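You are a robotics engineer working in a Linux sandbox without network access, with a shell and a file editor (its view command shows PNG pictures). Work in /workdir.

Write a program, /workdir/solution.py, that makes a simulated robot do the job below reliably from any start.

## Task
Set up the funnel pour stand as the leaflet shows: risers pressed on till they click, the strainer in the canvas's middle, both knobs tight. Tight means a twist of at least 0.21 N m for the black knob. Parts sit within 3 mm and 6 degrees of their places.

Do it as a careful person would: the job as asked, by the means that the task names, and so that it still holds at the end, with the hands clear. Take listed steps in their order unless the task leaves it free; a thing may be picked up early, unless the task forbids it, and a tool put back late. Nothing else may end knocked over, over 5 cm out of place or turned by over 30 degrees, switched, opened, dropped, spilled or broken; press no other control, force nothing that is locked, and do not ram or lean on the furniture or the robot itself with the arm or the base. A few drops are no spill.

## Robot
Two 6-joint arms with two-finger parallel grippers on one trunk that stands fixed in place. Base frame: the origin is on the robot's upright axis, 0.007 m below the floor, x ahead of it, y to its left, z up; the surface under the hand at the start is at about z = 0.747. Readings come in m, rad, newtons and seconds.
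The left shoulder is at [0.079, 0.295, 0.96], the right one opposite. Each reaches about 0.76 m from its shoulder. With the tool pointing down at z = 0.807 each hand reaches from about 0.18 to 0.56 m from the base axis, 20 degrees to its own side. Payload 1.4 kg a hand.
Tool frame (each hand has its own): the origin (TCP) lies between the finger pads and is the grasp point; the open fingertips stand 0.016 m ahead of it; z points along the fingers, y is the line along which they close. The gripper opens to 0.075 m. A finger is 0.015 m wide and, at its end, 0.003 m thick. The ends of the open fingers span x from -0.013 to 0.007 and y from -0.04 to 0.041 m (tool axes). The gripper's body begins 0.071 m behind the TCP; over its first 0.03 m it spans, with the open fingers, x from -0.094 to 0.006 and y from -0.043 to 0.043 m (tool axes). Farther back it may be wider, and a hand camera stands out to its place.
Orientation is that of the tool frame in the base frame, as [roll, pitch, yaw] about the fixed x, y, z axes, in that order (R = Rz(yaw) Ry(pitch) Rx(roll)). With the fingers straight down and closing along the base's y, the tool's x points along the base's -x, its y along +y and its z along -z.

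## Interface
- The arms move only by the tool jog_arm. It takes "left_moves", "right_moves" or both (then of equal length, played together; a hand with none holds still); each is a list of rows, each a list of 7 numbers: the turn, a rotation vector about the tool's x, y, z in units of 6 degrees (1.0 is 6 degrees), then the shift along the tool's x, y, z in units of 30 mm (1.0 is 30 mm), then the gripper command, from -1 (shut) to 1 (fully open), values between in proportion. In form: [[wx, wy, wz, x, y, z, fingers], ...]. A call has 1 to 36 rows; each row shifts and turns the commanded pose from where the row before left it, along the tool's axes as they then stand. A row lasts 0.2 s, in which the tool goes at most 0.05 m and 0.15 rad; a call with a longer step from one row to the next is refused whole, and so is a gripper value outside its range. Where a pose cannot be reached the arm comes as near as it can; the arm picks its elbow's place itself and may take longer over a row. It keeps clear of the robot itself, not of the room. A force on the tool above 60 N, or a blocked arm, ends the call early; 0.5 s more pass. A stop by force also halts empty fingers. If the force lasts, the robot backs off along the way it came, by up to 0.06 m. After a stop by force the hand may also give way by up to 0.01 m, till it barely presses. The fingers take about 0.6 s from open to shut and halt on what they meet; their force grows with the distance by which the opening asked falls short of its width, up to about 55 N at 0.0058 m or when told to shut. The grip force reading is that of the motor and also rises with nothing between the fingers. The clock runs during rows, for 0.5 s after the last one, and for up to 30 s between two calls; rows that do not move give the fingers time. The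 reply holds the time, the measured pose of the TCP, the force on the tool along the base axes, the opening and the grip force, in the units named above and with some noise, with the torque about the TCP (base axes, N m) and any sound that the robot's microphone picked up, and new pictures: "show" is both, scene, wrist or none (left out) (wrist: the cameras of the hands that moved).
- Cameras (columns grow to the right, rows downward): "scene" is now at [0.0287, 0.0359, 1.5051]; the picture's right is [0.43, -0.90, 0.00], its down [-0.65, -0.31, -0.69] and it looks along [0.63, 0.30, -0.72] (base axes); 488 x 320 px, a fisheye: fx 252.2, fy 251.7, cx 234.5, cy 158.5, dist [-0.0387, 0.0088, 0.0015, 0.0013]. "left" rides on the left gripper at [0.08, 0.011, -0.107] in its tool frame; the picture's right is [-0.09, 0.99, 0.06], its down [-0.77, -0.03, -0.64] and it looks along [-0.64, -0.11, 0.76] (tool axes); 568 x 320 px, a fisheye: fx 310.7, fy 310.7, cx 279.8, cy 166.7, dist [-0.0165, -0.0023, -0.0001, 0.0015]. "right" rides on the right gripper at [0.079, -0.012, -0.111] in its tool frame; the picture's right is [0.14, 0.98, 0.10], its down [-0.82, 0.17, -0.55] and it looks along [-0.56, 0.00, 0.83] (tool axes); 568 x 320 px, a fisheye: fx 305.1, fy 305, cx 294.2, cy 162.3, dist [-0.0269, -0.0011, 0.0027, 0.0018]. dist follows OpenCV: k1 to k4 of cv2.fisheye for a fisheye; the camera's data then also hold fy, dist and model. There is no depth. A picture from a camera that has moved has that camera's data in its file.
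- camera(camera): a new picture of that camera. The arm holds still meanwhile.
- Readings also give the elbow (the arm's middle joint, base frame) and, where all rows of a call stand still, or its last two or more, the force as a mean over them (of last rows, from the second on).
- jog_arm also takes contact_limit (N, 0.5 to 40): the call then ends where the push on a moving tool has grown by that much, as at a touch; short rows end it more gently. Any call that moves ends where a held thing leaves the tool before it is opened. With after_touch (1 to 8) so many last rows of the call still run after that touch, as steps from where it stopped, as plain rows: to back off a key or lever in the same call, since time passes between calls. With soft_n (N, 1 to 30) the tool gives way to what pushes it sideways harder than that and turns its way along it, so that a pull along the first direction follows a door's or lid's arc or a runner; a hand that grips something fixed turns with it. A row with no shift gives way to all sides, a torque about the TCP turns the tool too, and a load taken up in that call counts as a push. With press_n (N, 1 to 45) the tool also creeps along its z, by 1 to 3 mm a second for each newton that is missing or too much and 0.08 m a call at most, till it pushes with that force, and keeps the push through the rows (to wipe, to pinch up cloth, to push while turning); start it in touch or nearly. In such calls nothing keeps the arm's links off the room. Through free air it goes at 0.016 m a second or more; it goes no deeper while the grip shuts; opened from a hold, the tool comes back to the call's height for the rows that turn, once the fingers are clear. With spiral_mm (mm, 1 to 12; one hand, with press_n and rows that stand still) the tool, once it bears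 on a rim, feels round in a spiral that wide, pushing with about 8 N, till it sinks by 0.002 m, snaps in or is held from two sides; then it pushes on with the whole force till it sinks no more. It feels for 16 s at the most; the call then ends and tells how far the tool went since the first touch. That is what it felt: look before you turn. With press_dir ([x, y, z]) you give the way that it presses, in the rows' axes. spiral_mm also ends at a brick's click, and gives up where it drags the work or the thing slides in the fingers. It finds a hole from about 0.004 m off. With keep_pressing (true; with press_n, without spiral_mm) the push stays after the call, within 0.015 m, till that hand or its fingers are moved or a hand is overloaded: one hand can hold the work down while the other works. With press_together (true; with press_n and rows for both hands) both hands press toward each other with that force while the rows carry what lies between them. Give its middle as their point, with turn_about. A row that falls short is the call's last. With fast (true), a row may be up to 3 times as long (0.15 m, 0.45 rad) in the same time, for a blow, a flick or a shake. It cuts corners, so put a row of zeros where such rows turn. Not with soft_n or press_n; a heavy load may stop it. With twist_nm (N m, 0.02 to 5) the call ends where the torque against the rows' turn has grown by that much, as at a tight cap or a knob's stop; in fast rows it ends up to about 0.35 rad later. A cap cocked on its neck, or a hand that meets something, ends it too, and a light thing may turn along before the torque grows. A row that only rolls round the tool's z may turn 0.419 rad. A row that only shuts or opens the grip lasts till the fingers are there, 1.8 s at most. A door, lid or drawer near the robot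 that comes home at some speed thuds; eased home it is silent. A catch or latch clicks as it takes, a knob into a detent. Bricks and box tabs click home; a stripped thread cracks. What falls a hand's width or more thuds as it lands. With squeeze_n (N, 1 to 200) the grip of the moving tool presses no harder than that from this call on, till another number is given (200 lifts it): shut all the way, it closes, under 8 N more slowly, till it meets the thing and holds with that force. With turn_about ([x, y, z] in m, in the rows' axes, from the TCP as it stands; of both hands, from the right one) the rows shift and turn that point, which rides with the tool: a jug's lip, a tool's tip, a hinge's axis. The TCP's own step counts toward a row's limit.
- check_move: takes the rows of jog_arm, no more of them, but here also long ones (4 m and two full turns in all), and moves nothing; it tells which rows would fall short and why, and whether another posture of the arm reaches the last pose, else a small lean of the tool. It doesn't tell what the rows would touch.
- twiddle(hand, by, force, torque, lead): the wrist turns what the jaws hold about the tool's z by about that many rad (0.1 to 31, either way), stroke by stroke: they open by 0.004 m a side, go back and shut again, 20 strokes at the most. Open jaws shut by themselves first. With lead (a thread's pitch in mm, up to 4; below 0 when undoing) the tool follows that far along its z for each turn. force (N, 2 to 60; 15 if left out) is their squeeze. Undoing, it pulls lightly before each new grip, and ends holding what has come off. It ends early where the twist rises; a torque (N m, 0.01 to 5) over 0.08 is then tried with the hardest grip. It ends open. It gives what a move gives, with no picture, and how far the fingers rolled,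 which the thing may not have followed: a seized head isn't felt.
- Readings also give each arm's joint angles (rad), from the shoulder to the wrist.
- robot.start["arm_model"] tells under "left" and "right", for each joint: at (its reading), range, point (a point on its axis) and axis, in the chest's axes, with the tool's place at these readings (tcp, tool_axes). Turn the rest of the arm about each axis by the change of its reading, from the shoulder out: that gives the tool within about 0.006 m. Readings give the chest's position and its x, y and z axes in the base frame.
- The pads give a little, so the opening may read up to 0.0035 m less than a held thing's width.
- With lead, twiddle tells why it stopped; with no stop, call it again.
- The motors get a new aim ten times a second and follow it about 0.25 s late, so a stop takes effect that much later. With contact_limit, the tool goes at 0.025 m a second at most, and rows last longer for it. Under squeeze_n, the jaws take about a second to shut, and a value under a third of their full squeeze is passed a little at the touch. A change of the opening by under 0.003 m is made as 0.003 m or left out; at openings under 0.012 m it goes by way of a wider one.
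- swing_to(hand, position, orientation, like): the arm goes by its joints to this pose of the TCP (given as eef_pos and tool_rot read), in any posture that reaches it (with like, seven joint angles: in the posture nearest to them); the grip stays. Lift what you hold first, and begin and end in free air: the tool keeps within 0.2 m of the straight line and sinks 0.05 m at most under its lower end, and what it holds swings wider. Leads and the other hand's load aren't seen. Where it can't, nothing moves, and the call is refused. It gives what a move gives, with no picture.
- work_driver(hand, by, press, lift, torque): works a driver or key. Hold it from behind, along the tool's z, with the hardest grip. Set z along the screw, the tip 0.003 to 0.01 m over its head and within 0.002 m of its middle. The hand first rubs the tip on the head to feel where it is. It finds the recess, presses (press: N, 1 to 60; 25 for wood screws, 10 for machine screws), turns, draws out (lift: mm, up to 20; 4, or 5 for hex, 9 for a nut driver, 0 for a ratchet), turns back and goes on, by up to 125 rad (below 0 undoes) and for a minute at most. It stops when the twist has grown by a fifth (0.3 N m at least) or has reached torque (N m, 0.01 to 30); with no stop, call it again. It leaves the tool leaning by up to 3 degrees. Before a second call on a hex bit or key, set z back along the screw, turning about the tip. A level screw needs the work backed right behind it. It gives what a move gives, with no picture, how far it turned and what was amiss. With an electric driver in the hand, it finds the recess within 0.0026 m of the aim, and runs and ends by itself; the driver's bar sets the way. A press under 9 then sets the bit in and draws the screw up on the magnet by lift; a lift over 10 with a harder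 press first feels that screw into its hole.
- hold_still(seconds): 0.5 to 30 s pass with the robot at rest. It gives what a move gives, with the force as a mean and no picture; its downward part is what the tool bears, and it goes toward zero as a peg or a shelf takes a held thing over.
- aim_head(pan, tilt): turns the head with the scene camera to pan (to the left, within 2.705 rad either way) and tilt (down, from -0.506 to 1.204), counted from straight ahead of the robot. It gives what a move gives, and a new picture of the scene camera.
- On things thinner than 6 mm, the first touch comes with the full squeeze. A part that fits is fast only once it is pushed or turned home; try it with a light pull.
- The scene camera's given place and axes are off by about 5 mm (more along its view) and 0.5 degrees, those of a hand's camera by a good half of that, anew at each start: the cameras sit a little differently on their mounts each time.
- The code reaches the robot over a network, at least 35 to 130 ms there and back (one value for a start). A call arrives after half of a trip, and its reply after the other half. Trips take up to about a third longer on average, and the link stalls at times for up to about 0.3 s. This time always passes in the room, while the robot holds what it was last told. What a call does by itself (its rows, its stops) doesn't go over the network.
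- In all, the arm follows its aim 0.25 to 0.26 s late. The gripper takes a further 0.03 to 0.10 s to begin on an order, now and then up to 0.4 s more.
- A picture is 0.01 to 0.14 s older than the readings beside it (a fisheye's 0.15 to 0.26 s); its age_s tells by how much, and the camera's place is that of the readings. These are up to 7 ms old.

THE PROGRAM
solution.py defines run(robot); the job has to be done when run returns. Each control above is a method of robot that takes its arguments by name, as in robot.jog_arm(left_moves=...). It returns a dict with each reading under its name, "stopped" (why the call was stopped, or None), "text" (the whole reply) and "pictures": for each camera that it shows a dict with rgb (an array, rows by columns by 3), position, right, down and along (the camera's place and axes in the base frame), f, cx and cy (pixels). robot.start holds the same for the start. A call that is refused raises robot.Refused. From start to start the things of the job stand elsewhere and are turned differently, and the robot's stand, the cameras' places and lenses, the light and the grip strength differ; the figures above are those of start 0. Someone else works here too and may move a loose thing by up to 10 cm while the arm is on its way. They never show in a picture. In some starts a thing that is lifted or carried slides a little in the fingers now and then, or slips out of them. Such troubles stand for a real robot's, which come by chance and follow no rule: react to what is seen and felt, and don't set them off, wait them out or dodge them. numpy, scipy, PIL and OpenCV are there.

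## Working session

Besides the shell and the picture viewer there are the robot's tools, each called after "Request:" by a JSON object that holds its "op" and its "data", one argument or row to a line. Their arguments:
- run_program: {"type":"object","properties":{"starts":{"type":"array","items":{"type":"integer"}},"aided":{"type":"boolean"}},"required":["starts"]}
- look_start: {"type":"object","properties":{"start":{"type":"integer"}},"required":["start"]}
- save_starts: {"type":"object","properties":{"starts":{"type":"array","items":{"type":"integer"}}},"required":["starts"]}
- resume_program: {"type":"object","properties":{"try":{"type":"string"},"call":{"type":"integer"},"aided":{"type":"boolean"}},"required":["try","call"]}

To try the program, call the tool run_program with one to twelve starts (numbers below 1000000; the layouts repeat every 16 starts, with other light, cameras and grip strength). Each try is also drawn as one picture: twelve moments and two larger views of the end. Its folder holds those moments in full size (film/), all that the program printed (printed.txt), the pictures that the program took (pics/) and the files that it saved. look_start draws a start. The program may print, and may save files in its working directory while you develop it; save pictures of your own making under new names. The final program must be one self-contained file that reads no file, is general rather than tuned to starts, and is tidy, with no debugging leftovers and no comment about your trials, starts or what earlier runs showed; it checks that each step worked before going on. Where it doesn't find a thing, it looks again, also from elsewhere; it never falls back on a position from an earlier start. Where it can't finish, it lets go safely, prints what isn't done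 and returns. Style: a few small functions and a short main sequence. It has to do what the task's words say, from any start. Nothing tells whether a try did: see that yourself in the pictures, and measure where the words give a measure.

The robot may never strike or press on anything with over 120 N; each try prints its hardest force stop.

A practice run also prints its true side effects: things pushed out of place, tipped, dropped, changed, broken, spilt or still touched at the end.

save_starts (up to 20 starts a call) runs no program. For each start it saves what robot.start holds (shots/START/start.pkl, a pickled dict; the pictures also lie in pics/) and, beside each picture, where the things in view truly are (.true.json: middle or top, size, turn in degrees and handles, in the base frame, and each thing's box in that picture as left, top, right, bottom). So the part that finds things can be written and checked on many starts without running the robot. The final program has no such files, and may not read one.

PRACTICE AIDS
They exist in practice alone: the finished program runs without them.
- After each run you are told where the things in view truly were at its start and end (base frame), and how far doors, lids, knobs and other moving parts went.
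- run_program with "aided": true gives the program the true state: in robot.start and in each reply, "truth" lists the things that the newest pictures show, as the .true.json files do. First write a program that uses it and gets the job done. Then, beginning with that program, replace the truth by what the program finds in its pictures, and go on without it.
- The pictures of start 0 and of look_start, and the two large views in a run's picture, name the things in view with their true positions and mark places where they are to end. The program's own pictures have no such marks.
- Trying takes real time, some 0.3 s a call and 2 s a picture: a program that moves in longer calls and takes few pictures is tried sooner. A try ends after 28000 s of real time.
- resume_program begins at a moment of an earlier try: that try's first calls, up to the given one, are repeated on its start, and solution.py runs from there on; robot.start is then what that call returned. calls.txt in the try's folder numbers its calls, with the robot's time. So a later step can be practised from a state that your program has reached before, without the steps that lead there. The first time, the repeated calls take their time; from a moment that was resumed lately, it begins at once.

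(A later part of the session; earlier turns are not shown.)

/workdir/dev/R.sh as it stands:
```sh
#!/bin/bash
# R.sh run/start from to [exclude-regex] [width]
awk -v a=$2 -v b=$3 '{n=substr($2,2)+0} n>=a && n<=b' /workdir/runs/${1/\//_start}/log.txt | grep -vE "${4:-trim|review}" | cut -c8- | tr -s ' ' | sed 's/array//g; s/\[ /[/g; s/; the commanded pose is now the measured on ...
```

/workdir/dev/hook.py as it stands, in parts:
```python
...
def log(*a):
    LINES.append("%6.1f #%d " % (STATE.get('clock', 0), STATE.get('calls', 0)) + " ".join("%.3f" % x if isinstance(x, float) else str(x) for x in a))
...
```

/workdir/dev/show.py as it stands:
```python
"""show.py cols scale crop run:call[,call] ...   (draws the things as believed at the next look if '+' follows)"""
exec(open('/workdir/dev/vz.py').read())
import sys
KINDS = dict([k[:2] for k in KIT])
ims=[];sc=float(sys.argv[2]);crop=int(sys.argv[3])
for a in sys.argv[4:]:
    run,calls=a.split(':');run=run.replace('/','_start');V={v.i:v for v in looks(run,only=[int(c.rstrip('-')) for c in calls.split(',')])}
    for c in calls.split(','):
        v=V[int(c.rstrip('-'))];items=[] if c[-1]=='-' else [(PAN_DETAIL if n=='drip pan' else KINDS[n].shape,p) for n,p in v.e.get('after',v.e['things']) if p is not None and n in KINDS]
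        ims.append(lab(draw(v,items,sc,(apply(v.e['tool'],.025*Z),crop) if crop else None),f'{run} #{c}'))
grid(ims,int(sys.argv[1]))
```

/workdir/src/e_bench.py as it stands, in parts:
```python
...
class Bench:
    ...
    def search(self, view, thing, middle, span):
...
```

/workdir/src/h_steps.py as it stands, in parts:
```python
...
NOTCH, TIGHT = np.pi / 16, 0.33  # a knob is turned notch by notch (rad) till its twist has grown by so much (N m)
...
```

Request:
{"op": "run_program", "data": {
  "starts": [0,1,3,4,5,6,8,9,11,12,13,14],
  "aided": true
}}

```text
start 0: the program ran to its end; ended at 2989 s after 1913 calls; force stops 0; side effects: none; picture: runs/047_start0/film.png
truly, at the start (base frame, m): drip pan middle [0.502, 0.194, 0.764], turned -89.0 degrees; primed canvas middle [0.49, 0.463, 0.792], turned 92.0 degrees; pink strainer middle [0.385, -0.297, 0.759], turned 6.0 degrees; square post middle [0.297, 0.467, 0.757], turned 98.0 degrees; square post middle [0.368, 0.439, 0.757], turned 109.0 degrees; oak bridge middle [0.304, 0.207, 0.766], turned 100.0 degrees; purple funnel middle [0.641, -0.045, 0.78], turned 94.0 degrees; white funnel middle [0.32, -0.197, 0.78], turned -167.0 degrees; teal funnel middle [0.494, -0.073, 0.761], turned 157.0 degrees; yellow riser middle [0.426, -0.023, 0.762], turned 141.0 degrees; yellow riser middle [0.395, -0.203, 0.762], turned 76.0 degrees; yellow riser middle [0.287, -0.062, 0.762], turned -94.0 degrees; yellow riser middle [0.487, -0.209, 0.762], turned -49.0 degrees; black knob middle [0.3, 0.02, 0.755], turned -145.0 degrees; black knob middle [0.346, -0.016, 0.755], turned 168.0 degrees; wooden trestle middle [0.304, 0.207, 0.754], turned -90.0 degrees
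truly, at the end (base frame, m): drip pan middle [0.525, 0.196, 0.764], turned -98.0 degrees; primed canvas middle [0.49, 0.463, 0.792], turned 92.0 degrees; pink strainer middle [0.385, -0.297, 0.759], turned 6.0 degrees; square post middle [0.542, 0.32, 0.825], turned 80.0 degrees; square post middle [0.509, 0.072, 0.825], turned -101.0 degrees; oak bridge middle [0.526, 0.196, 0.885], turned -98.0 degrees; purple funnel middle [0.534, 0.252, 0.895], turned 163.0 degrees; white funnel middle [0.527, 0.196, 0.895], turned -168.0 degrees; teal funnel middle [0.519, 0.14, 0.895], turned 37.0 degrees; yellow riser middle [0.426, -0.023, 0.762], turned 141.0 degrees; yellow riser middle [0.395, -0.203, 0.762], turned 76.0 degrees; yellow riser middle [0.287, -0.062, 0.762], turned -94.0 degrees; yellow riser middle [0.487, -0.209, 0.762], turned -49.0 degrees; black knob middle [0.543, 0.32, 0.898], turned 25.0 degrees; black knob middle [0.509, 0.072, 0.898], turned -141.0 degrees; wooden trestle middle [0.304, 0.207, 0.754], turned -90.0 degrees
The stand is set up.

start 1: the program ran to its end; ended at 2569 s after 1590 calls; force stops 0; side effects: none; picture: runs/047_start1/film.png
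truly, at the start (base frame, m): drip pan middle [0.449, -0.011, 0.755], turned -84.0 degrees; primed canvas middle [0.558, 0.295, 0.783], turned -59.0 degrees; pink strainer middle [0.336, -0.405, 0.75], turned -5.0 degrees; square post middle [0.231, 0.208, 0.748], turned 91.0 degrees; square post middle [0.433, 0.294, 0.748], turned 85.0 degrees; oak bridge middle [0.292, 0.024, 0.757], turned 94.0 degrees; purple funnel middle [0.457, -0.293, 0.771], turned 121.0 degrees; white funnel middle [0.362, -0.317, 0.771], turned -126.0 degrees; teal funnel middle [0.279, -0.271, 0.771], turned -99.0 degrees; yellow riser middle [0.674, -0.313, 0.753], turned 117.0 degrees; yellow riser middle [0.378, -0.241, 0.753], turned 19.0 degrees; yellow riser middle [0.615, -0.202, 0.753], turned 173.0 degrees; yellow riser middle [0.321, -0.166, 0.753], turned -106.0 degrees; black knob middle [0.279, -0.438, 0.746], turned -90.0 degrees; black knob middle [0.468, -0.424, 0.746], turned -11.0 degrees; wooden trestle middle [0.292, 0.024, 0.745], turned -86.0 degrees
truly, at the end (base frame, m): drip pan middle [0.449, -0.011, 0.755], turned -84.0 degrees; primed canvas middle [0.558, 0.295, 0.783], turned -59.0 degrees; pink strainer middle [0.336, -0.405, 0.75], turned -5.0 degrees; square post middle [0.435, 0.113, 0.817], turned -86.0 degrees; square post middle [0.463, -0.134, 0.817], turned 95.0 degrees; oak bridge middle [0.451, -0.011, 0.876], turned 96.0 degrees; purple funnel middle [0.444, 0.046, 0.886], turned 52.0 degrees; white funnel middle [0.451, -0.011, 0.886], turned 12.0 degrees; teal funnel middle [0.458, -0.067, 0.886], turned -147.0 degrees; yellow riser middle [0.674, -0.313, 0.753], turned 117.0 degrees; yellow riser middle [0.378, -0.241, 0.753], turned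 19.0 degrees; yellow riser middle [0.615, -0.202, 0.753], turned 173.0 degrees; yellow riser middle [0.321, -0.166, 0.753], turned -106.0 degrees; black knob middle [0.436, 0.113, 0.889], turned 23.0 degrees; black knob middle [0.464, -0.134, 0.889], turned -146.0 degrees; white box lid flap middle [0.331, 0.804, 0.739], turned to 0.0 degrees (shut 90.0, open 0.0)
truly, parts that move: white box lid flap turns from 90 (shut) to 0 (open) degrees: 0 at the start, 0 to 0 on the way, 0 at the end
The stand is set up.

start 3: the program ran to its end; ended at 1998 s after 1158 calls; force stops 0; side effects: none; picture: runs/047_start3/film.png
truly, at the start (base frame, m): drip pan middle [0.42, 0.065, 0.758], turned -91.0 degrees; primed canvas middle [0.39, 0.366, 0.786], turned 74.0 degrees; pink strainer middle [0.333, -0.188, 0.753], turned 27.0 degrees; square post middle [0.276, 0.373, 0.751], turned 85.0 degrees; square post middle [0.326, 0.339, 0.751], turned 93.0 degrees; oak bridge middle [0.27, 0.049, 0.76], turned 90.0 degrees; purple funnel middle [0.353, -0.327, 0.774], turned 63.0 degrees; white funnel middle [0.393, -0.221, 0.755], turned 117.0 degrees; teal funnel middle [0.287, -0.41, 0.774], turned -154.0 degrees; yellow riser middle [0.264, -0.163, 0.756], turned 139.0 degrees; yellow riser middle [0.547, -0.182, 0.756], turned -159.0 degrees; yellow riser middle [0.264, -0.326, 0.756], turned -143.0 degrees; yellow riser middle [0.439, -0.393, 0.756], turned -80.0 degrees; black knob middle [0.238, -0.245, 0.749], turned 111.0 degrees; black knob middle [0.6, -0.343, 0.749], turned 137.0 degrees; wooden trestle middle [0.27, 0.049, 0.748], turned -90.0 degrees
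truly, at the end (base frame, m): drip pan middle [0.417, 0.063, 0.758], turned -90.0 degrees; primed canvas middle [0.39, 0.366, 0.786], turned 74.0 degrees; pink strainer middle [0.333, -0.188, 0.753], turned 27.0 degrees; square post middle [0.416, 0.188, 0.819], turned 89.0 degrees; square post middle [0.326, 0.339, 0.751], turned 93.0 degrees; oak bridge middle [0.27, 0.049, 0.76], turned 90.0 degrees; purple funnel middle [0.353, -0.327, 0.774], turned 63.0 degrees; white funnel middle [0.393, -0.221, 0.755], turned 117.0 degrees; teal funnel middle [0.395, -0.416, 0.756], turned -124.0 degrees; yellow riser middle [0.264, -0.163, 0.756], turned 139.0 degrees; yellow riser middle [0.547, -0.182, 0.756], turned -159.0 degrees; yellow riser middle [0.264, -0.326, 0.756], turned -143.0 degrees; yellow riser middle [0.439, -0.393, 0.756], turned -80.0 degrees; black knob middle [0.238, -0.245, 0.749], turned 111.0 degrees; black knob middle [0.6, -0.343, 0.749], turned 137.0 degrees; white box lid flap middle [0.344, 0.86, 0.742], turned to 0.0 degrees (shut 90.0, open 0.0)
truly, parts that move: white box lid flap turns from 90 (shut) to 0 (open) degrees: 0 at the start, 0 to 0 on the way, 0 at the end
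Not finished: the post isn't in its place

start 4: the program ran to its end; ended at 2351 s after 1360 calls; force stops 0; side effects: none; picture: runs/047_start4/film.png
truly, at the start (base frame, m): drip pan middle [0.543, -0.017, 0.75], turned 83.0 degrees; primed canvas middle [0.704, 0.252, 0.778], turned -161.0 degrees; pink strainer middle [0.307, -0.466, 0.746], turned -124.0 degrees; square post middle [0.363, 0.271, 0.743], turned 63.0 degrees; square post middle [0.486, 0.334, 0.743], turned 70.0 degrees; oak bridge middle [0.376, -0.089, 0.752], turned -78.0 degrees; purple funnel middle [0.624, -0.238, 0.766], turned -16.0 degrees; white funnel middle [0.467, -0.29, 0.766], turned 77.0 degrees; teal funnel middle [0.694, -0.446, 0.766], turned -32.0 degrees; yellow riser middle [0.34, -0.362, 0.748], turned -14.0 degrees; yellow riser middle [0.375, -0.471, 0.748], turned 127.0 degrees; yellow riser middle [0.649, -0.344, 0.748], turned -115.0 degrees; yellow riser middle [0.363, -0.271, 0.748], turned -116.0 degrees; black knob middle [0.457, -0.21, 0.741], turned 65.0 degrees; black knob middle [0.42, -0.352, 0.741], turned 145.0 degrees; wooden trestle middle [0.373, -0.072, 0.74], turned -85.0 degrees
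truly, at the end (base frame, m): drip pan middle [0.508, -0.003, 0.75], turned 87.0 degrees; primed canvas middle [0.704, 0.252, 0.778], turned -161.0 degrees; pink strainer middle [0.307, -0.466, 0.746], turned -124.0 degrees; square post middle [0.501, -0.128, 0.812], turned 85.0 degrees; square post middle [0.516, 0.121, 0.812], turned -95.0 degrees; oak bridge middle [0.51, -0.004, 0.871], turned -93.0 degrees; purple funnel middle [0.507, -0.059, 0.881], turned -47.0 degrees; white funnel middle [0.511, -0.003, 0.881], turned -162.0 degrees; teal funnel middle [0.514, 0.052, 0.881], turned 38.0 degrees; yellow riser middle [0.34, -0.362, 0.748], turned -14.0 degrees; yellow riser middle [0.375, -0.471, 0.748], turned 127.0 degrees; yellow riser middle [0.649, -0.344, 0.748], turned -115.0 degrees; yellow riser middle [0.363, -0.271, 0.748], turned -116.0 degrees; black knob middle [0.502, -0.128, 0.884], turned -156.0 degrees; black knob middle [0.517, 0.121, 0.884], turned -87.0 degrees
truly, parts that move: white box lid flap turns from 90 (shut) to 0 (open) degrees: 0 at the start, 0 to 0 on the way, 0 at the end
The stand is set up.

start 5: the program ran to its end; ended at 1541 s after 946 calls; force stops 0; side effects: none; picture: runs/047_start5/film.png
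truly, at the start (base frame, m): drip pan middle [0.45, 0.048, 0.752], turned -83.0 degrees; primed canvas middle [0.511, 0.386, 0.78], turned 164.0 degrees; pink strainer middle [0.346, -0.363, 0.748], turned -39.0 degrees; square post middle [0.224, 0.36, 0.745], turned 76.0 degrees; square post middle [0.348, 0.323, 0.745], turned 47.0 degrees; oak bridge middle [0.276, 0.05, 0.754], turned 94.0 degrees; purple funnel middle [0.252, -0.397, 0.768], turned -138.0 degrees; white funnel middle [0.224, -0.216, 0.768], turned 18.0 degrees; teal funnel middle [0.581, -0.231, 0.768], turned 170.0 degrees; yellow riser middle [0.332, -0.298, 0.75], turned 49.0 degrees; yellow riser middle [0.204, -0.013, 0.75], turned 64.0 degrees; yellow riser middle [0.203, -0.306, 0.75], turned -150.0 degrees; yellow riser middle [0.331, -0.167, 0.75], turned 153.0 degrees; black knob middle [0.257, -0.141, 0.743], turned -47.0 degrees; black knob middle [0.193, -0.105, 0.743], turned 54.0 degrees; wooden trestle middle [0.273, 0.068, 0.742], turned -91.0 degrees
truly, at the end (base frame, m): drip pan middle [0.45, 0.048, 0.752], turned -83.0 degrees; primed canvas middle [0.511, 0.386, 0.78], turned 164.0 degrees; pink strainer middle [0.346, -0.363, 0.748], turned -39.0 degrees; square post middle [0.438, 0.17, 0.815], turned -83.0 degrees; square post middle [0.465, -0.076, 0.814], turned 97.0 degrees; oak bridge middle [0.485, 0.056, 0.841], turned 112.0 degrees; purple funnel middle [0.252, -0.397, 0.768], turned -138.0 degrees; white funnel middle [0.224, -0.216, 0.768], turned 18.0 degrees; teal funnel middle [0.581, -0.231, 0.768], turned 170.0 degrees; yellow riser middle [0.332, -0.298, 0.75], turned 49.0 degrees; yellow riser middle [0.204, -0.013, 0.75], turned 64.0 degrees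; yellow riser middle [0.203, -0.306, 0.75], turned -150.0 degrees; yellow riser middle [0.331, -0.167, 0.75], turned 153.0 degrees; black knob middle [0.257, -0.141, 0.743], turned -47.0 degrees; black knob middle [0.193, -0.105, 0.743], turned 54.0 degrees; wooden rest middle [0.499, 0.38, 0.76], turned -105.0 degrees
truly, parts that move: white box lid flap turns from 90 (shut) to 0 (open) degrees: 0 at the start, 0 to 0 on the way, 0 at the end
Not finished: the bridge isn't in its place

start 6: the program ran to its end; ended at 3383 s after 2058 calls; force stops 0; side effects: none; picture: runs/047_start6/film.png
truly, at the start (base frame, m): drip pan middle [0.497, 0.251, 0.755], turned -73.0 degrees; primed canvas middle [0.429, 0.474, 0.783], turned 162.0 degrees; pink strainer middle [0.337, 0.159, 0.751], turned 151.0 degrees; square post middle [0.255, 0.431, 0.748], turned 124.0 degrees; square post middle [0.327, 0.46, 0.748], turned 106.0 degrees; oak bridge middle [0.242, 0.217, 0.757], turned 96.0 degrees; purple funnel middle [0.432, -0.133, 0.771], turned 145.0 degrees; white funnel middle [0.303, -0.143, 0.771], turned 90.0 degrees; teal funnel middle [0.319, 0.26, 0.771], turned -114.0 degrees; yellow riser middle [0.499, -0.251, 0.753], turned -39.0 degrees; yellow riser middle [0.269, 0.014, 0.753], turned -21.0 degrees; yellow riser middle [0.345, -0.058, 0.753], turned 179.0 degrees; yellow riser middle [0.645, -0.116, 0.753], turned 125.0 degrees; black knob middle [0.346, -0.214, 0.746], turned 57.0 degrees; black knob middle [0.627, -0.218, 0.746], turned 22.0 degrees; wooden trestle middle [0.23, 0.219, 0.745], turned -82.0 degrees
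truly, at the end (base frame, m): drip pan middle [0.48, 0.256, 0.755], turned -79.0 degrees; primed canvas middle [0.461, 0.488, 0.784], turned -173.0 degrees; pink strainer middle [0.337, 0.159, 0.751], turned 151.0 degrees; square post middle [0.456, 0.379, 0.817], turned 8.0 degrees; square post middle [0.505, 0.133, 0.817], turned -80.0 degrees; oak bridge middle [0.48, 0.256, 0.876], turned 101.0 degrees; purple funnel middle [0.47, 0.31, 0.886], turned 124.0 degrees; white funnel middle [0.481, 0.256, 0.886], turned 96.0 degrees; teal funnel middle [0.492, 0.202, 0.886], turned -63.0 degrees; yellow riser middle [0.499, -0.251, 0.753], turned -39.0 degrees; yellow riser middle [0.269, 0.014, 0.753], turned -21.0 degrees; yellow riser middle [0.345, -0.058, 0.753], turned 179.0 degrees; yellow riser middle [0.645, -0.116, 0.753], turned 125.0 degrees; black knob middle [0.505, 0.133, 0.889], turned 84.0 degrees; black knob middle [0.456, 0.379, 0.889], turned -88.0 degrees; wooden rest middle [0.429, 0.474, 0.763], turned -82.0 degrees
The stand is set up.

start 8: the program ran to its end; ended at 1856 s after 1126 calls; force stops 0; side effects: none; picture: runs/047_start8/film.png
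truly, at the start (base frame, m): drip pan middle [0.538, -0.104, 0.761], turned -88.0 degrees; primed canvas middle [0.577, 0.169, 0.789], turned 61.0 degrees; pink strainer middle [0.262, -0.434, 0.757], turned -8.0 degrees; square post middle [0.345, 0.198, 0.754], turned 72.0 degrees; square post middle [0.454, 0.172, 0.754], turned 44.0 degrees; oak bridge middle [0.36, -0.025, 0.763], turned 90.0 degrees; purple funnel middle [0.635, -0.41, 0.777], turned -163.0 degrees; white funnel middle [0.329, -0.442, 0.777], turned -25.0 degrees; teal funnel middle [0.433, -0.563, 0.777], turned 68.0 degrees; yellow riser middle [0.463, -0.305, 0.759], turned -171.0 degrees; yellow riser middle [0.317, -0.326, 0.759], turned -103.0 degrees; yellow riser middle [0.297, -0.228, 0.759], turned -160.0 degrees; yellow riser middle [0.38, -0.499, 0.759], turned -92.0 degrees; black knob middle [0.267, -0.532, 0.752], turned -85.0 degrees; black knob middle [0.615, -0.476, 0.752], turned -141.0 degrees; wooden trestle middle [0.367, -0.044, 0.751], turned -88.0 degrees
truly, at the end (base frame, m): drip pan middle [0.536, -0.103, 0.761], turned -89.0 degrees; primed canvas middle [0.579, 0.168, 0.789], turned 61.0 degrees; pink strainer middle [0.262, -0.434, 0.757], turned -8.0 degrees; square post middle [0.537, -0.228, 0.823], turned 88.0 degrees; square post middle [0.534, 0.022, 0.823], turned -92.0 degrees; oak bridge middle [0.535, -0.102, 0.882], turned 91.0 degrees; purple funnel middle [0.534, -0.047, 0.892], turned -124.0 degrees; white funnel middle [0.536, -0.103, 0.892], turned 139.0 degrees; teal funnel middle [0.536, -0.159, 0.892], turned -169.0 degrees; yellow riser middle [0.463, -0.305, 0.759], turned -171.0 degrees; yellow riser middle [0.317, -0.326, 0.759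], turned -103.0 degrees; yellow riser middle [0.297, -0.228, 0.759], turned -160.0 degrees; yellow riser middle [0.38, -0.499, 0.759], turned -92.0 degrees; black knob middle [0.537, -0.228, 0.895], turned 51.0 degrees; black knob middle [0.534, 0.022, 0.895], turned -60.0 degrees; white box right lid wing middle [0.422, 0.805, 0.745], turned to 0.0 degrees (shut 90.0, open 0.0)
truly, parts that move: white box right lid wing turns from 90 (shut) to 0 (open) degrees: 0 at the start, 0 to 0 on the way, 0 at the end
The stand is set up.

start 9: the program ran to its end; ended at 2643 s after 1538 calls; force stops 0; side effects: none; picture: runs/047_start9/film.png
truly, at the start (base frame, m): drip pan middle [0.556, 0.032, 0.762], turned -74.0 degrees; primed canvas middle [0.593, 0.34, 0.79], turned -156.0 degrees; pink strainer middle [0.401, -0.441, 0.758], turned -81.0 degrees; square post middle [0.463, 0.3, 0.755], turned 87.0 degrees; square post middle [0.395, 0.299, 0.755], turned 106.0 degrees; oak bridge middle [0.347, 0.065, 0.764], turned 103.0 degrees; purple funnel middle [0.358, -0.301, 0.778], turned -23.0 degrees; white funnel middle [0.509, -0.437, 0.778], turned 74.0 degrees; teal funnel middle [0.362, -0.221, 0.778], turned -125.0 degrees; yellow riser middle [0.35, -0.408, 0.76], turned -69.0 degrees; yellow riser middle [0.675, -0.198, 0.76], turned -55.0 degrees; yellow riser middle [0.512, -0.226, 0.76], turned -175.0 degrees; yellow riser middle [0.434, -0.305, 0.76], turned -136.0 degrees; black knob middle [0.682, -0.4, 0.753], turned 32.0 degrees; black knob middle [0.392, -0.132, 0.753], turned -111.0 degrees; wooden trestle middle [0.368, 0.067, 0.752], turned -65.0 degrees
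truly, at the end (base frame, m): drip pan middle [0.558, 0.032, 0.762], turned -75.0 degrees; primed canvas middle [0.593, 0.34, 0.79], turned -156.0 degrees; pink strainer middle [0.453, -0.425, 0.758], turned -79.0 degrees; square post middle [0.526, 0.153, 0.824], turned -77.0 degrees; square post middle [0.592, -0.088, 0.824], turned -77.0 degrees; oak bridge middle [0.56, 0.033, 0.884], turned 106.0 degrees; purple funnel middle [0.545, 0.087, 0.894], turned -74.0 degrees; white funnel middle [0.561, 0.034, 0.894], turned 76.0 degrees; teal funnel middle [0.577, -0.021, 0.894], turned -149.0 degrees; yellow riser middle [0.35, -0.408, 0.76], turned -69.0 degrees; yellow riser middle [0.675, -0.198, 0.76], turned -55.0 degrees; yellow riser middle [0.512, -0.226, 0.76], turned -175.0 degrees; yellow riser middle [0.434, -0.305, 0.76], turned -136.0 degrees; black knob middle [0.527, 0.153, 0.897], turned -175.0 degrees; black knob middle [0.593, -0.087, 0.897], turned 52.0 degrees; white box lid flap middle [0.359, 0.829, 0.746], turned to 0.0 degrees (shut 90.0, open 0.0)
truly, parts that move: white box lid flap turns from 90 (shut) to 0 (open) degrees: 0 at the start, 0 to 0 on the way, 0 at the end
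The stand is set up.

start 11: the program ran to its end; ended at 3389 s after 1792 calls; force stops 0; side effects: none; picture: runs/047_start11/film.png
truly, at the start (base frame, m): drip pan middle [0.4, 0.108, 0.748], turned -87.0 degrees; primed canvas middle [0.421, 0.383, 0.776], turned -73.0 degrees; pink strainer middle [0.608, -0.076, 0.744], turned 9.0 degrees; square post middle [0.271, 0.455, 0.741], turned 95.0 degrees; square post middle [0.339, 0.372, 0.741], turned 67.0 degrees; oak bridge middle [0.249, 0.152, 0.75], turned 96.0 degrees; purple funnel middle [0.684, -0.239, 0.764], turned 61.0 degrees; white funnel middle [0.597, -0.271, 0.764], turned 69.0 degrees; teal funnel middle [0.391, -0.309, 0.764], turned 156.0 degrees; yellow riser middle [0.227, -0.249, 0.746], turned 167.0 degrees; yellow riser middle [0.354, -0.215, 0.746], turned -54.0 degrees; yellow riser middle [0.3, -0.267, 0.746], turned -93.0 degrees; yellow riser middle [0.578, -0.141, 0.746], turned 125.0 degrees; black knob middle [0.375, -0.124, 0.739], turned 169.0 degrees; black knob middle [0.265, -0.145, 0.739], turned -38.0 degrees; funnel stand middle [0.466, -0.174, 0.749], turned -117.0 degrees
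truly, at the end (base frame, m): drip pan middle [0.404, 0.112, 0.748], turned -93.0 degrees; primed canvas middle [0.478, 0.393, 0.769], turned -76.0 degrees; pink strainer middle [0.608, -0.076, 0.744], turned 9.0 degrees; square post middle [0.397, -0.013, 0.81], turned -5.0 degrees; square post middle [0.41, 0.237, 0.81], turned -95.0 degrees; oak bridge middle [0.403, 0.111, 0.869], turned 87.0 degrees; purple funnel middle [0.684, -0.239, 0.764], turned 61.0 degrees; white funnel middle [0.541, -0.274, 0.746], turned -105.0 degrees; teal funnel middle [0.391, -0.309, 0.764], turned 156.0 degrees; yellow riser middle [0.227, -0.249, 0.746], turned 167.0 degrees; yellow riser middle [0.354, -0.215, 0.746], turned -54.0 degrees; yellow riser middle [0.3, -0.267, 0.746], turned -93.0 degrees; yellow riser middle [0.578, -0.141, 0.746], turned 125.0 degrees; black knob middle [0.41, 0.237, 0.882], turned -23.0 degrees; black knob middle [0.397, -0.013, 0.882], turned 136.0 degrees; wooden rest middle [0.42, 0.387, 0.756], turned -79.0 degrees
Not finished: the purple funnel isn't in its place

start 12: the program ran to its end; ended at 3659 s after 2327 calls; force stops 0; side effects: none; picture: runs/047_start12/film.png
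truly, at the start (base frame, m): drip pan middle [0.555, -0.07, 0.765], turned -90.0 degrees; primed canvas middle [0.568, 0.187, 0.793], turned 110.0 degrees; pink strainer middle [0.723, -0.341, 0.76], turned -39.0 degrees; square post middle [0.401, 0.225, 0.758], turned 85.0 degrees; square post middle [0.463, 0.251, 0.758], turned 97.0 degrees; oak bridge middle [0.389, -0.007, 0.767], turned -98.0 degrees; purple funnel middle [0.498, -0.511, 0.781], turned 8.0 degrees; white funnel middle [0.307, -0.472, 0.781], turned 80.0 degrees; teal funnel middle [0.308, -0.154, 0.781], turned 167.0 degrees; yellow riser middle [0.311, -0.222, 0.763], turned -10.0 degrees; yellow riser middle [0.378, -0.285, 0.763], turned -85.0 degrees; yellow riser middle [0.474, -0.365, 0.763], turned -48.0 degrees; yellow riser middle [0.64, -0.519, 0.763], turned -57.0 degrees; black knob middle [0.466, -0.281, 0.756], turned -63.0 degrees; black knob middle [0.311, -0.371, 0.756], turned 144.0 degrees; wooden trestle middle [0.407, -0.005, 0.755], turned -86.0 degrees
truly, at the end (base frame, m): drip pan middle [0.576, -0.067, 0.765], turned -83.0 degrees; primed canvas middle [0.57, 0.189, 0.793], turned 106.0 degrees; pink strainer middle [0.723, -0.341, 0.76], turned -39.0 degrees; square post middle [0.56, 0.057, 0.827], turned -85.0 degrees; square post middle [0.591, -0.192, 0.827], turned 4.0 degrees; oak bridge middle [0.576, -0.068, 0.886], turned -83.0 degrees; purple funnel middle [0.569, -0.012, 0.896], turned -19.0 degrees; white funnel middle [0.576, -0.068, 0.896], turned 89.0 degrees; teal funnel middle [0.583, -0.123, 0.896], turned 117.0 degrees; yellow riser middle [0.311, -0.222, 0.763], turned -10.0 degrees; yellow riser middle [0.378, -0.285, 0.763], turned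 -85.0 degrees; yellow riser middle [0.474, -0.365, 0.763], turned -48.0 degrees; yellow riser middle [0.64, -0.519, 0.763], turned -57.0 degrees; black knob middle [0.56, 0.057, 0.899], turned -3.0 degrees; black knob middle [0.591, -0.192, 0.899], turned -31.0 degrees
truly, parts that move: white box lid flap turns from 90 (shut) to 0 (open) degrees: 0 at the start, 0 to 0 on the way, 0 at the end
The stand is set up.

start 13: the program ran to its end; ended at 2668 s after 1686 calls; force stops 0; side effects: none; picture: runs/047_start13/film.png
truly, at the start (base frame, m): drip pan middle [0.454, 0.026, 0.753], turned 90.0 degrees; primed canvas middle [0.447, 0.299, 0.781], turned 157.0 degrees; pink strainer middle [0.417, -0.364, 0.748], turned -3.0 degrees; square post middle [0.235, 0.307, 0.746], turned 90.0 degrees; square post middle [0.324, 0.354, 0.746], turned 51.0 degrees; oak bridge middle [0.282, 0.082, 0.755], turned 82.0 degrees; purple funnel middle [0.234, -0.371, 0.769], turned -70.0 degrees; white funnel middle [0.282, -0.45, 0.769], turned -6.0 degrees; teal funnel middle [0.588, -0.267, 0.769], turned 159.0 degrees; yellow riser middle [0.381, -0.259, 0.751], turned 99.0 degrees; yellow riser middle [0.231, -0.295, 0.751], turned 11.0 degrees; yellow riser middle [0.605, -0.168, 0.751], turned -114.0 degrees; yellow riser middle [0.249, -0.199, 0.751], turned 29.0 degrees; black knob middle [0.287, -0.364, 0.744], turned -8.0 degrees; black knob middle [0.296, -0.178, 0.744], turned 123.0 degrees; wooden rest middle [0.456, 0.304, 0.761], turned -106.0 degrees
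truly, at the end (base frame, m): drip pan middle [0.453, 0.026, 0.753], turned 89.0 degrees; primed canvas middle [0.447, 0.299, 0.781], turned 157.0 degrees; pink strainer middle [0.417, -0.364, 0.748], turned -3.0 degrees; square post middle [0.452, -0.098, 0.815], turned -3.0 degrees; square post middle [0.455, 0.151, 0.815], turned -92.0 degrees; oak bridge middle [0.453, 0.027, 0.874], turned 90.0 degrees; purple funnel middle [0.453, -0.029, 0.884], turned 141.0 degrees; white funnel middle [0.453, 0.026, 0.884], turned 27.0 degrees; teal funnel middle [0.453, 0.082, 0.884], turned 179.0 degrees; yellow riser middle [0.381, -0.259, 0.751], turned 99.0 degrees; yellow riser middle [0.231, -0.295, 0.751], turned 11.0 degrees; yellow riser middle [0.605, -0.168, 0.751], turned -114.0 degrees; yellow riser middle [0.249, -0.199, 0.751], turned 29.0 degrees; black knob middle [0.452, -0.098, 0.887], turned 36.0 degrees; black knob middle [0.455, 0.151, 0.887], turned -73.0 degrees; white box lid flap middle [0.369, 0.835, 0.737], turned to 0.0 degrees (shut 90.0, open 0.0)
truly, parts that move: white box lid flap turns from 90 (shut) to 0 (open) degrees: 0 at the start, 0 to 0 on the way, 0 at the end
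The stand is set up.

start 14: the program ran to its end; ended at 1644 s after 962 calls; force stops 0; side effects: rig nut0 is still touched; picture: runs/047_start14/film.png
truly, at the start (base frame, m): drip pan middle [0.458, 0.031, 0.751], turned 76.0 degrees; primed canvas middle [0.51, 0.323, 0.779], turned 79.0 degrees; pink strainer middle [0.395, -0.275, 0.746], turned -174.0 degrees; square post middle [0.284, 0.239, 0.744], turned 70.0 degrees; square post middle [0.392, 0.333, 0.744], turned 83.0 degrees; oak bridge middle [0.281, -0.003, 0.753], turned 99.0 degrees; purple funnel middle [0.636, -0.226, 0.767], turned 1.0 degrees; white funnel middle [0.523, -0.379, 0.767], turned -164.0 degrees; teal funnel middle [0.383, -0.184, 0.767], turned -177.0 degrees; yellow riser middle [0.237, -0.297, 0.749], turned -103.0 degrees; yellow riser middle [0.267, -0.408, 0.749], turned -25.0 degrees; yellow riser middle [0.213, -0.203, 0.749], turned 113.0 degrees; yellow riser middle [0.348, -0.378, 0.749], turned -20.0 degrees; black knob middle [0.213, -0.345, 0.742], turned 131.0 degrees; black knob middle [0.585, -0.33, 0.742], turned -145.0 degrees; wooden trestle middle [0.274, -0.018, 0.741], turned -83.0 degrees
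truly, at the end (base frame, m): drip pan middle [0.404, -0.04, 0.751], turned 65.0 degrees; primed canvas middle [0.51, 0.323, 0.779], turned 79.0 degrees; pink strainer middle [0.391, -0.28, 0.746], turned -171.0 degrees; square post middle [0.352, -0.154, 0.812], turned -115.0 degrees; square post middle [0.718, -0.357, 0.748], turned 87.0 degrees; oak bridge middle [0.653, -0.228, 0.752], turned -88.0 degrees; purple funnel middle [0.569, -0.246, 0.749], turned -42.0 degrees; white funnel middle [0.554, -0.352, 0.749], turned -88.0 degrees; teal funnel middle [0.405, -0.228, 0.749], turned 29.0 degrees; yellow riser middle [0.237, -0.297, 0.749], turned -103.0 degrees; yellow riser middle [0.267, -0.408, 0.749], turned -25.0 degrees; yellow riser middle [0.213, -0.203, 0.749], turned 113.0 degrees; yellow riser middle [0.348, -0.378, 0.749], turned -20.0 degrees; black knob middle [0.164, -0.54, 0.988], turned -38.0 degrees; black knob middle [0.642, -0.352, 0.752], turned 82.0 degrees
truly, parts that move: white box lid flap turns from 90 (shut) to 0 (open) degrees: 0 at the start, 0 to 0 on the way, 0 at the end
Not finished: the knob isn't in its place
```

```bash
cd /workdir; cat > dev/S.py <<'E'
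"""S.py run : one-line history per start"""
import sys,glob,re
for d in sorted(glob.glob('/workdir/runs/%s_start*'%sys.argv[1]),key=lambda d:int(d.split('start')[1])):
    o=[]
    for l in open(d+'/log.txt'):
        m=re.search(r'#(\d+) (DONE|SETBACK|TIGHT|cpu|.*Error)(.*)',l)
        if not m: continue
        n,k,t=m.groups()
        if k=='DONE': o.append('%s:%s'%(n,t.split()[0][:3].upper()))
        elif k=='SETBACK': o.append('%s!%s'%(n,re.sub(r'stopped in row \d+ \(\w+ hand\): |; the commanded.*|\bthe ','',t.strip().split(' ',1)[1])[:40]))
        elif k=='TIGHT':
            r=float(re.search(r'float64\((.*?)\)',t).group(1))
            if r<0.003:o.append('%s:tight%.0f'%(n,r*1000))
        else:o.append(l[8:].strip()[-200:])
    print(d.split('start')[1]+')',' '.join(o))
E
python3 dev/S.py 047
```

```text
0) 132:POS 372!post doesn't go in 538!post doesn't go in 787!post doesn't go in 984!post doesn't go in 1057:POS 1120:BRI 1436:KNO 1769:KNO 1772:tight-20 1816:PUR 1862:WHI 1911:TEA 1913 cpu 86.740
1) 211:POS 232:tight-51 323:POS 711:BRI 982:KNO 1454:KNO 1504:PUR 1546:WHI 1588:TEA 1590 cpu 76.555
3) 298!stand isn't where it was seen 308!stand isn't where it was seen 392!stand isn't where it was seen 440:POS 531!post isn't to be found 594!no hand can bring post to its place 668!post isn't to be found 766!post isn't to be found 860:tight-4 863!post isn't to be found 960!post isn't to be found 1059!post isn't to be found 1156!no hand can bring post to its place 1158 cpu 124.914
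4) 202!post doesn't go in 346!post doesn't go in 419:POS 507:POS 564:BRI 929:KNO 1209:KNO 1263:PUR 1310:WHI 1358:TEA 1360 cpu 76.511
5) 136:POS 179!post isn't where it was seen 247:POS 480!bridge doesn't go in 561!stand isn't where it was seen 571!stand isn't where it was seen 656!bridge isn't to be found 752!bridge isn't to be found 848!bridge isn't to be found 944!bridge isn't to be found 946 cpu 100.567
6) 213!post doesn't go in 362!post doesn't go in 411!stand isn't where it was seen 421!stand isn't where it was seen 466:tight-6 597!stand isn't where it was seen 717!post doesn't go in 862:POS 953:POS 1084:BRI 1090!knob isn't where it was seen 1104!knob isn't where it was seen 1118!knob isn't where it was seen 1132!knob isn't where it was seen 1605:KNO 1918:KNO 1960:PUR 2008:WHI 2056:TEA 2058 cpu 106.706
8) 117:POS 175:POS 236:BRI 511:KNO 992:KNO 1032:PUR 1085:WHI 1124:TEA 1126 cpu 63.466
9) 242!stand isn't where it was seen 262!stand isn't where it was seen 306!stand isn't where it was seen 360!stand isn't where it was seen 442:POS 505:POS 558:BRI 903:KNO 1387:KNO 1435:PUR 1490:WHI 1536:TEA 1538 cpu 78.414
11) 300:POS 328:tight-12 358:POS 472:BRI 744:KNO 1006:KNO 1090:tight-17 1093:tight-9 1096!funnel purple funnel isn't to be found 1195!funnel purple funnel isn't to be found 1294!funnel purple funnel isn't to be found 1359:tight-23 1394!funnel purple funnel isn't to be found 1493!funnel purple funnel isn't to be found 1592!funnel purple funnel isn't to be found 1691!funnel purple funnel isn't to be found 1790!funnel purple funnel isn't to be found 1792 cpu 300.940
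12) 107!no hand can bring post to its place 172:POS 194:tight-3 218!post lies other way round 235!post lies other way round 252!post lies other way round 521!post doesn't go in 807!post doesn't go in 1046!post doesn't go in 1159:POS 1225:BRI 1700:KNO 2179:KNO 2227:PUR 2282:WHI 2325:TEA 2327 cpu 105.360
13) 56:tight-4 145:POS 158!fingers missed post 373!post doesn't go in 450:POS 473!stand isn't where it was seen 483!stand isn't where it was seen 665:BRI 949:KNO 1398:KNO 1441:PUR 1494:WHI 1684:TEA 1686 cpu 86.225
14) 50:tight-11 53:tight-8 98:tight-3 139:POS 163!stand isn't where it was seen 173!stand isn't where it was seen 218!stand isn't where it was seen 322:POS 385!stand isn't where it was seen 516:BRI 701!held thing left tool 708!no hand can bring knob to its place 786!knob isn't to be found 853!stand isn't where it was seen 895!stand isn't where it was seen 905!stand isn't where it was seen 950!stand isn't where it was seen 960!stand isn't where it was seen 962 cpu 95.711
```

```bash
cd /workdir && python3 - <<'E'
import re,glob
for s in (0,4,12,13,1,11):
    print('==',s);n=0
    for l in open(f'runs/047_start{s}/log.txt'):
        l=re.sub(r' +',' ',l[7:].strip()).replace('[ ','[')
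        if 'plan bridge' in l:break
        if 'plan post' in l and 'grip 171' not in l: g=re.search(r'arm \d grip \d+',l).group(0)+' '+re.findall(r'\[.*?\]',l)[-2]
        if 'SNAP holding post' in l: print(l[:5],g);n=0
        if ' corner ' in l or ' felt ' in l:
            n+=1
            if n<=2 and int(l[1:].split()[0])<600:print('   ',l.replace('[0 0 0] ','')[:125])
E
```

```text
== 0
#94 S arm 1 grip 39 [0. -0.9 -0.4]
    #113 corner [-1. -1. 0.] 13.300 TRUE [131.1 6.7 22. ] tilt 8 yaw 179 ERR [-1.7 -1. 1.2]
    #126 felt [1.7 -0.6 -1.4 4.9 -20.1 -4.3] TRUE [125. -0.2 7. ] tilt 1 yaw 180 ERR [0.3 -0.8 0. ]
#151  arm 1 grip 167 [0.9 0. -0.4]
    #180 corner [1. 1. 0.] 22.090 TRUE [-129.8 12.3 34. ] tilt 8 yaw -90 ERR [0.4 -5.9 -2.1]
    #189 felt [1. 2. 22. 5.8 2.9 -0.1] TRUE [-122.9 8.1 33. ] tilt 1 yaw -90 ERR [-0.9 -6.5 -2.5]
#379  arm 1 grip 167 [0.9 0. -0.4]
    #398 corner [1. 1. 0.] 20.568 TRUE [-129.8 13.3 33. ] tilt 11 yaw -90 ERR [0.5 -7.2 -2.7]
    #403 felt [0.1 6.2 20.8 37. 4.1 -2.8] TRUE [-124.1 4.8 33. ] tilt 2 yaw -88 ERR [-0.5 -1.3 -3.7]
#570  arm 1 grip 167 [0.9 -0. -0.4]
#794  arm 1 grip 167 [0.9 -0. -0.4]
#1023 arm 1 grip 89 [0.1 0.8 -0.6]
== 4
#102  arm 1 grip 167 [0.9 -0.1 -0.4]
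    #117 corner [1. -1. 0.] 21.179 TRUE [119.2 -18.6 27. ] tilt 18 yaw 90 ERR [1.7 10.6 4. ]
    #125 felt [0.9 -2.3 18.3 -10.5 -0.8 9.7] TRUE [124.8 -11.7 25. ] tilt 11 yaw 90 ERR [1. 10.2 1.8]
#209  arm 1 grip 167 [0.9 -0.1 -0.4]
    #227 corner [1. -1. 0.] 19.077 TRUE [119. -17.7 26. ] tilt 16 yaw 91 ERR [-0.3 9.8 2.8]
    #234 felt [-0.9 -2.4 16.8 -15.1 7.7 -4. ] TRUE [125.6 -8.9 24. ] tilt 8 yaw 91 ERR [-0.9 7.6 1.3]
#388  arm 1 grip 92 [-0.1 -0.9 -0.4]
    #403 corner [-1. 1. 0.] 12.835 TRUE [118.8 6.2 24. ] tilt 8 yaw 0 ERR [1.1 -0.7 -1.2]
    #413 felt [-0.9 -0.6 -1.7 1.9 1.5 4.6] TRUE [124.2 -0.5 8. ] tilt 1 yaw -0 ERR [0. -0.3 -1.2]
#447  arm 0 grip 143 [0.1 0.8 -0.6]
    #465 corner [-1. -1. 0.] 19.595 TRUE [-119.4 3.8 33. ] tilt 7 yaw 180 ERR [-0.2 -1.7 -3.7]
    #470 felt [4.9 -0.8 20.7 -4.5 -31.2 -1.2] TRUE [-123.2 0.6 34. ] tilt 2 yaw 180 ERR [0.9 -1. -4.8]
== 12
#134  arm 1 grip 145 [-0. -0.9 -0.4]
    #154 corner [-1. -1. 0.] 14.899 TRUE [-119. 7. 29.] tilt 9 yaw 179 ERR [-0.8 -0.4 -4.3]
    #166 felt [1.6 -0.8 -3.9 -1.9 -16.5 -4.9] TRUE [-126. 1. 8.] tilt 1 yaw 180 ERR [1.4 -1.6 -3.4]
#323  arm 0 grip 167 [0.9 -0. -0.4]
    #347 corner [1. 1. 0.] 24.052 TRUE [120. 4. 34.] tilt 6 yaw -90 ERR [0.1 1.5 -0.2]
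    #355 felt [0.5 1.4 24.4 2.2 -4. -1.1] TRUE [126. 0. 33.] tilt 4 yaw -90 ERR [-0.7 1.3 -0.1]
#559  arm 0 grip 167 [0.9 0. -0.4]
    #584 corner [1. 1. 0.] 14.232 TRUE [119.2 8.9 23. ] tilt 9 yaw -90 ERR [-0.4 -2.6 0.9]
#814  arm 0 grip 167 [0.9 0. -0.4]
#1089 arm 0 grip 167 [0.9 0.1 -0.4]
== 13
#113  arm 1 grip 145 [-0. -0.9 -0.4]
    #129 corner [-1. 1. 0.] 14.581 TRUE [119. 5. 25.] tilt 7 yaw 0 ERR [1.3 -2.2 -0.6]
    #139 felt [-1.3 -0.9 -2.6 6.3 24.3 6.6] TRUE [127. -1. 8.] tilt 2 yaw 0 ERR [-1.6 -0.3 -2.1]
#216  arm 1 grip 13 [-0. -0.9 -0.4]
    #235 corner [1. -1. 0.] 19.635 TRUE [-132. -13. 29.] tilt 19 yaw 92 ERR [0.5 6.7 0.4]
    #280 felt [-2.4 -4.5 20.3 -11.5 13.1 7.8] TRUE [-125. -11. 29.] tilt 11 yaw 90 ERR [-1.4 7.4 -0.2]
#411  arm 1 grip 167 [0.9 -0. -0.4]
    #435 corner [1. -1. 0.] 14.693 TRUE [-130.9 -8.3 23. ] tilt 9 yaw 90 ERR [0.2 3.5 1.3]
    #444 felt [2.2 -0.1 -1.3 -10.6 -7.8 6.2] TRUE [-125. -0.2 8. ] tilt 1 yaw 90 ERR [1.6 0.8 -0.8]
== 1
#182  arm 0 grip 143 [-0.1 0.8 -0.6]
    #198 corner [-1. 1. 0.] 6.684 TRUE [119.3 6.6 23. ] tilt 7 yaw 1 ERR [1.9 -0.8 -6.4]
    #205 felt [-0.3 1.6 -6.4 -1. -4.2 -1.3] TRUE [123.8 1.1 8. ] tilt 0 yaw -0 ERR [0.6 0.6 -5.9]
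#267  arm 1 grip 144 [0.1 -0.9 -0.5]
    #284 corner [-1. 1. 0.] 22.387 TRUE [-117.8 -1.7 33. ] tilt 7 yaw -180 ERR [-2. 0.3 -0.8]
    #289 felt [5.9 2.4 24.3 15.5 -46.4 -10.3] TRUE [-122.4 2.8 34. ] tilt 3 yaw -180 ERR [0. -1.5 -1.3]
== 11
#236  arm 1 grip 15 [0.8 0. -0.6]
    #255 corner [1. 1. 0.] 17.017 TRUE [120.9 13.7 27. ] tilt 12 yaw -90 ERR [1.4 -5.8 -0.3]
    #262 felt [0.5 2.3 12.1 12.1 9. -3.6] TRUE [127.5 5.3 20. ] tilt 5 yaw -90 ERR [-1.3 -3.9 0.5]
#328  arm 1 grip 143 [0. -0.8 -0.6]
    #342 corner [-1. -1. 0.] 12.905 TRUE [-120. 6. 26.] tilt 7 yaw 180 ERR [-0.3 -0.1 -3.2]
    #352 felt [0.3 0.5 -4.6 -3.9 -6. 4.1] TRUE [-126. 0. 8.] tilt 0 yaw -179 ERR [0.9 0.8 -4.1]
```

```bash
cd /workdir && dev/R.sh 047/4 102 116 "trim|plan|SNAP" 130; dev/R.sh 047/0 151 179 "trim|plan|SNAP" 130;  dev/R.sh 047/12 323 520 "trim|plan|SNAP|hold|anchor|line" 130; python3 dev/show.py 3 0.9 0 047/4:102,105 047/0:154 047/12:326 047/3:298 047/9:242
```

```text
#102 hold 0.506 [-3. -0. 8. -0.8 -210. 0.6]
#105 hold 0.583 [-0. 0.2 -0.1 -0.1 -0.8 2. ]
#105 anchor 0.568 [2.1 0.4 -0.4 -1.3 -0.4 -3.8] None
#105 line [-2.1 2.8 52.1 0.3 1. -6.9] TRUE [122.9 -8.1 57. ] tilt 12 yaw 88 ERR [0.1 10.8 3.6]
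#108 hold 0.564 [0.1 0.1 -0.1 -0.3 -0.8 1.6]
#108 anchor 0.549 [-0.4 -0.2 -0. -0.8 2. -2.1] None
#108 line [0.6 -0.9 37.4 -11.4 -9.2 6.6] TRUE [124.4 -11.9 43. ] tilt 11 yaw 89 ERR [0.6 11.8 2.9]
#151 hold 0.393 [-0.1 0.1 0.4 2.6 3. -7.5]
#154 hold 0.461 [0.4 -0. -0.1 0.1 -1.9 3.1]
#154 anchor 0.496 [-3. 4.4 2.2 -0.4 -0.3 5.8] None
#154 line [5.3 11.1 58.8 34. 1.2 -12.1] TRUE [-121.8 10.1 70. ] tilt 1 yaw -90 ERR [2.2 -1.4 -2.8]
#158 hold 0.493 [0.2 0.2 -0. 0.9 -1.8 3. ]
#158 anchor 0.499 [3.1 -1.3 2.2 8. -6.6 -3.6] None
#158 line [-1.9 -3.3 35.3 -11.2 -1.4 2.4] TRUE [-126. 2.2 46. ] tilt 1 yaw -89 ERR [-1. -4.7 -2.2]
#163 hold 0.434 [0.1 0.1 -0.2 1. -1.3 2.3]
#163 anchor 0.482 [0.4 -0.1 2.4 2.2 0.3 1.1] None
#163 line [-0.2 -0.7 39.5 15.1 -0.9 -8. ] TRUE [-124.9 4.2 50. ] tilt 0 yaw -90 ERR [-0.3 -6. -2. ]
#347 corner [1. 1. 0.] 24.052 TRUE [120. 4. 34.] tilt 6 yaw -90 ERR [0.1 1.5 -0.2]
#355 felt [0 0 0] [0.5 1.4 24.4 2.2 -4. -1.1] TRUE [126. 0. 33.] tilt 4 yaw -90 ERR [-0.7 1.3 -0.1]
#382 corner [1. -1. 0.] 23.313 TRUE [129.1 3.7 34. ] tilt 6 yaw -92 ERR [-0.7 2.7 -0.8]
#399 felt [0 0 0] [-1.1 5.2 23.8 29.9 -5.6 -1.3] TRUE [124. -1.2 33. ] tilt 5 yaw -91 ERR [-0.5 4.3 -0.8]
#415 corner [-1. 1. 0.] 34.160 TRUE [122. -1.1 44. ] tilt 11 yaw -89 ERR [0.1 -0.8 -0. ]
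#460 felt [0 0 0] [-0.7 2.4 24.6 9.9 9.9 3.2] TRUE [125.1 2.8 33. ] tilt 4 yaw -90 ERR [-0.1 -1.1 0.1]
#511 corner [-1. -1. 0.] 23.155 TRUE [129. -2.3 33. ] tilt 12 yaw -91 ERR [-0.4 -1.4 0. ]
#520 felt [0 0 0] [-1.1 0.9 24.9 5.1 -6.4 -5.3] TRUE [124.1 1.8 33. ] tilt 4 yaw -90 ERR [-0.6 -1.3 0.4]
```

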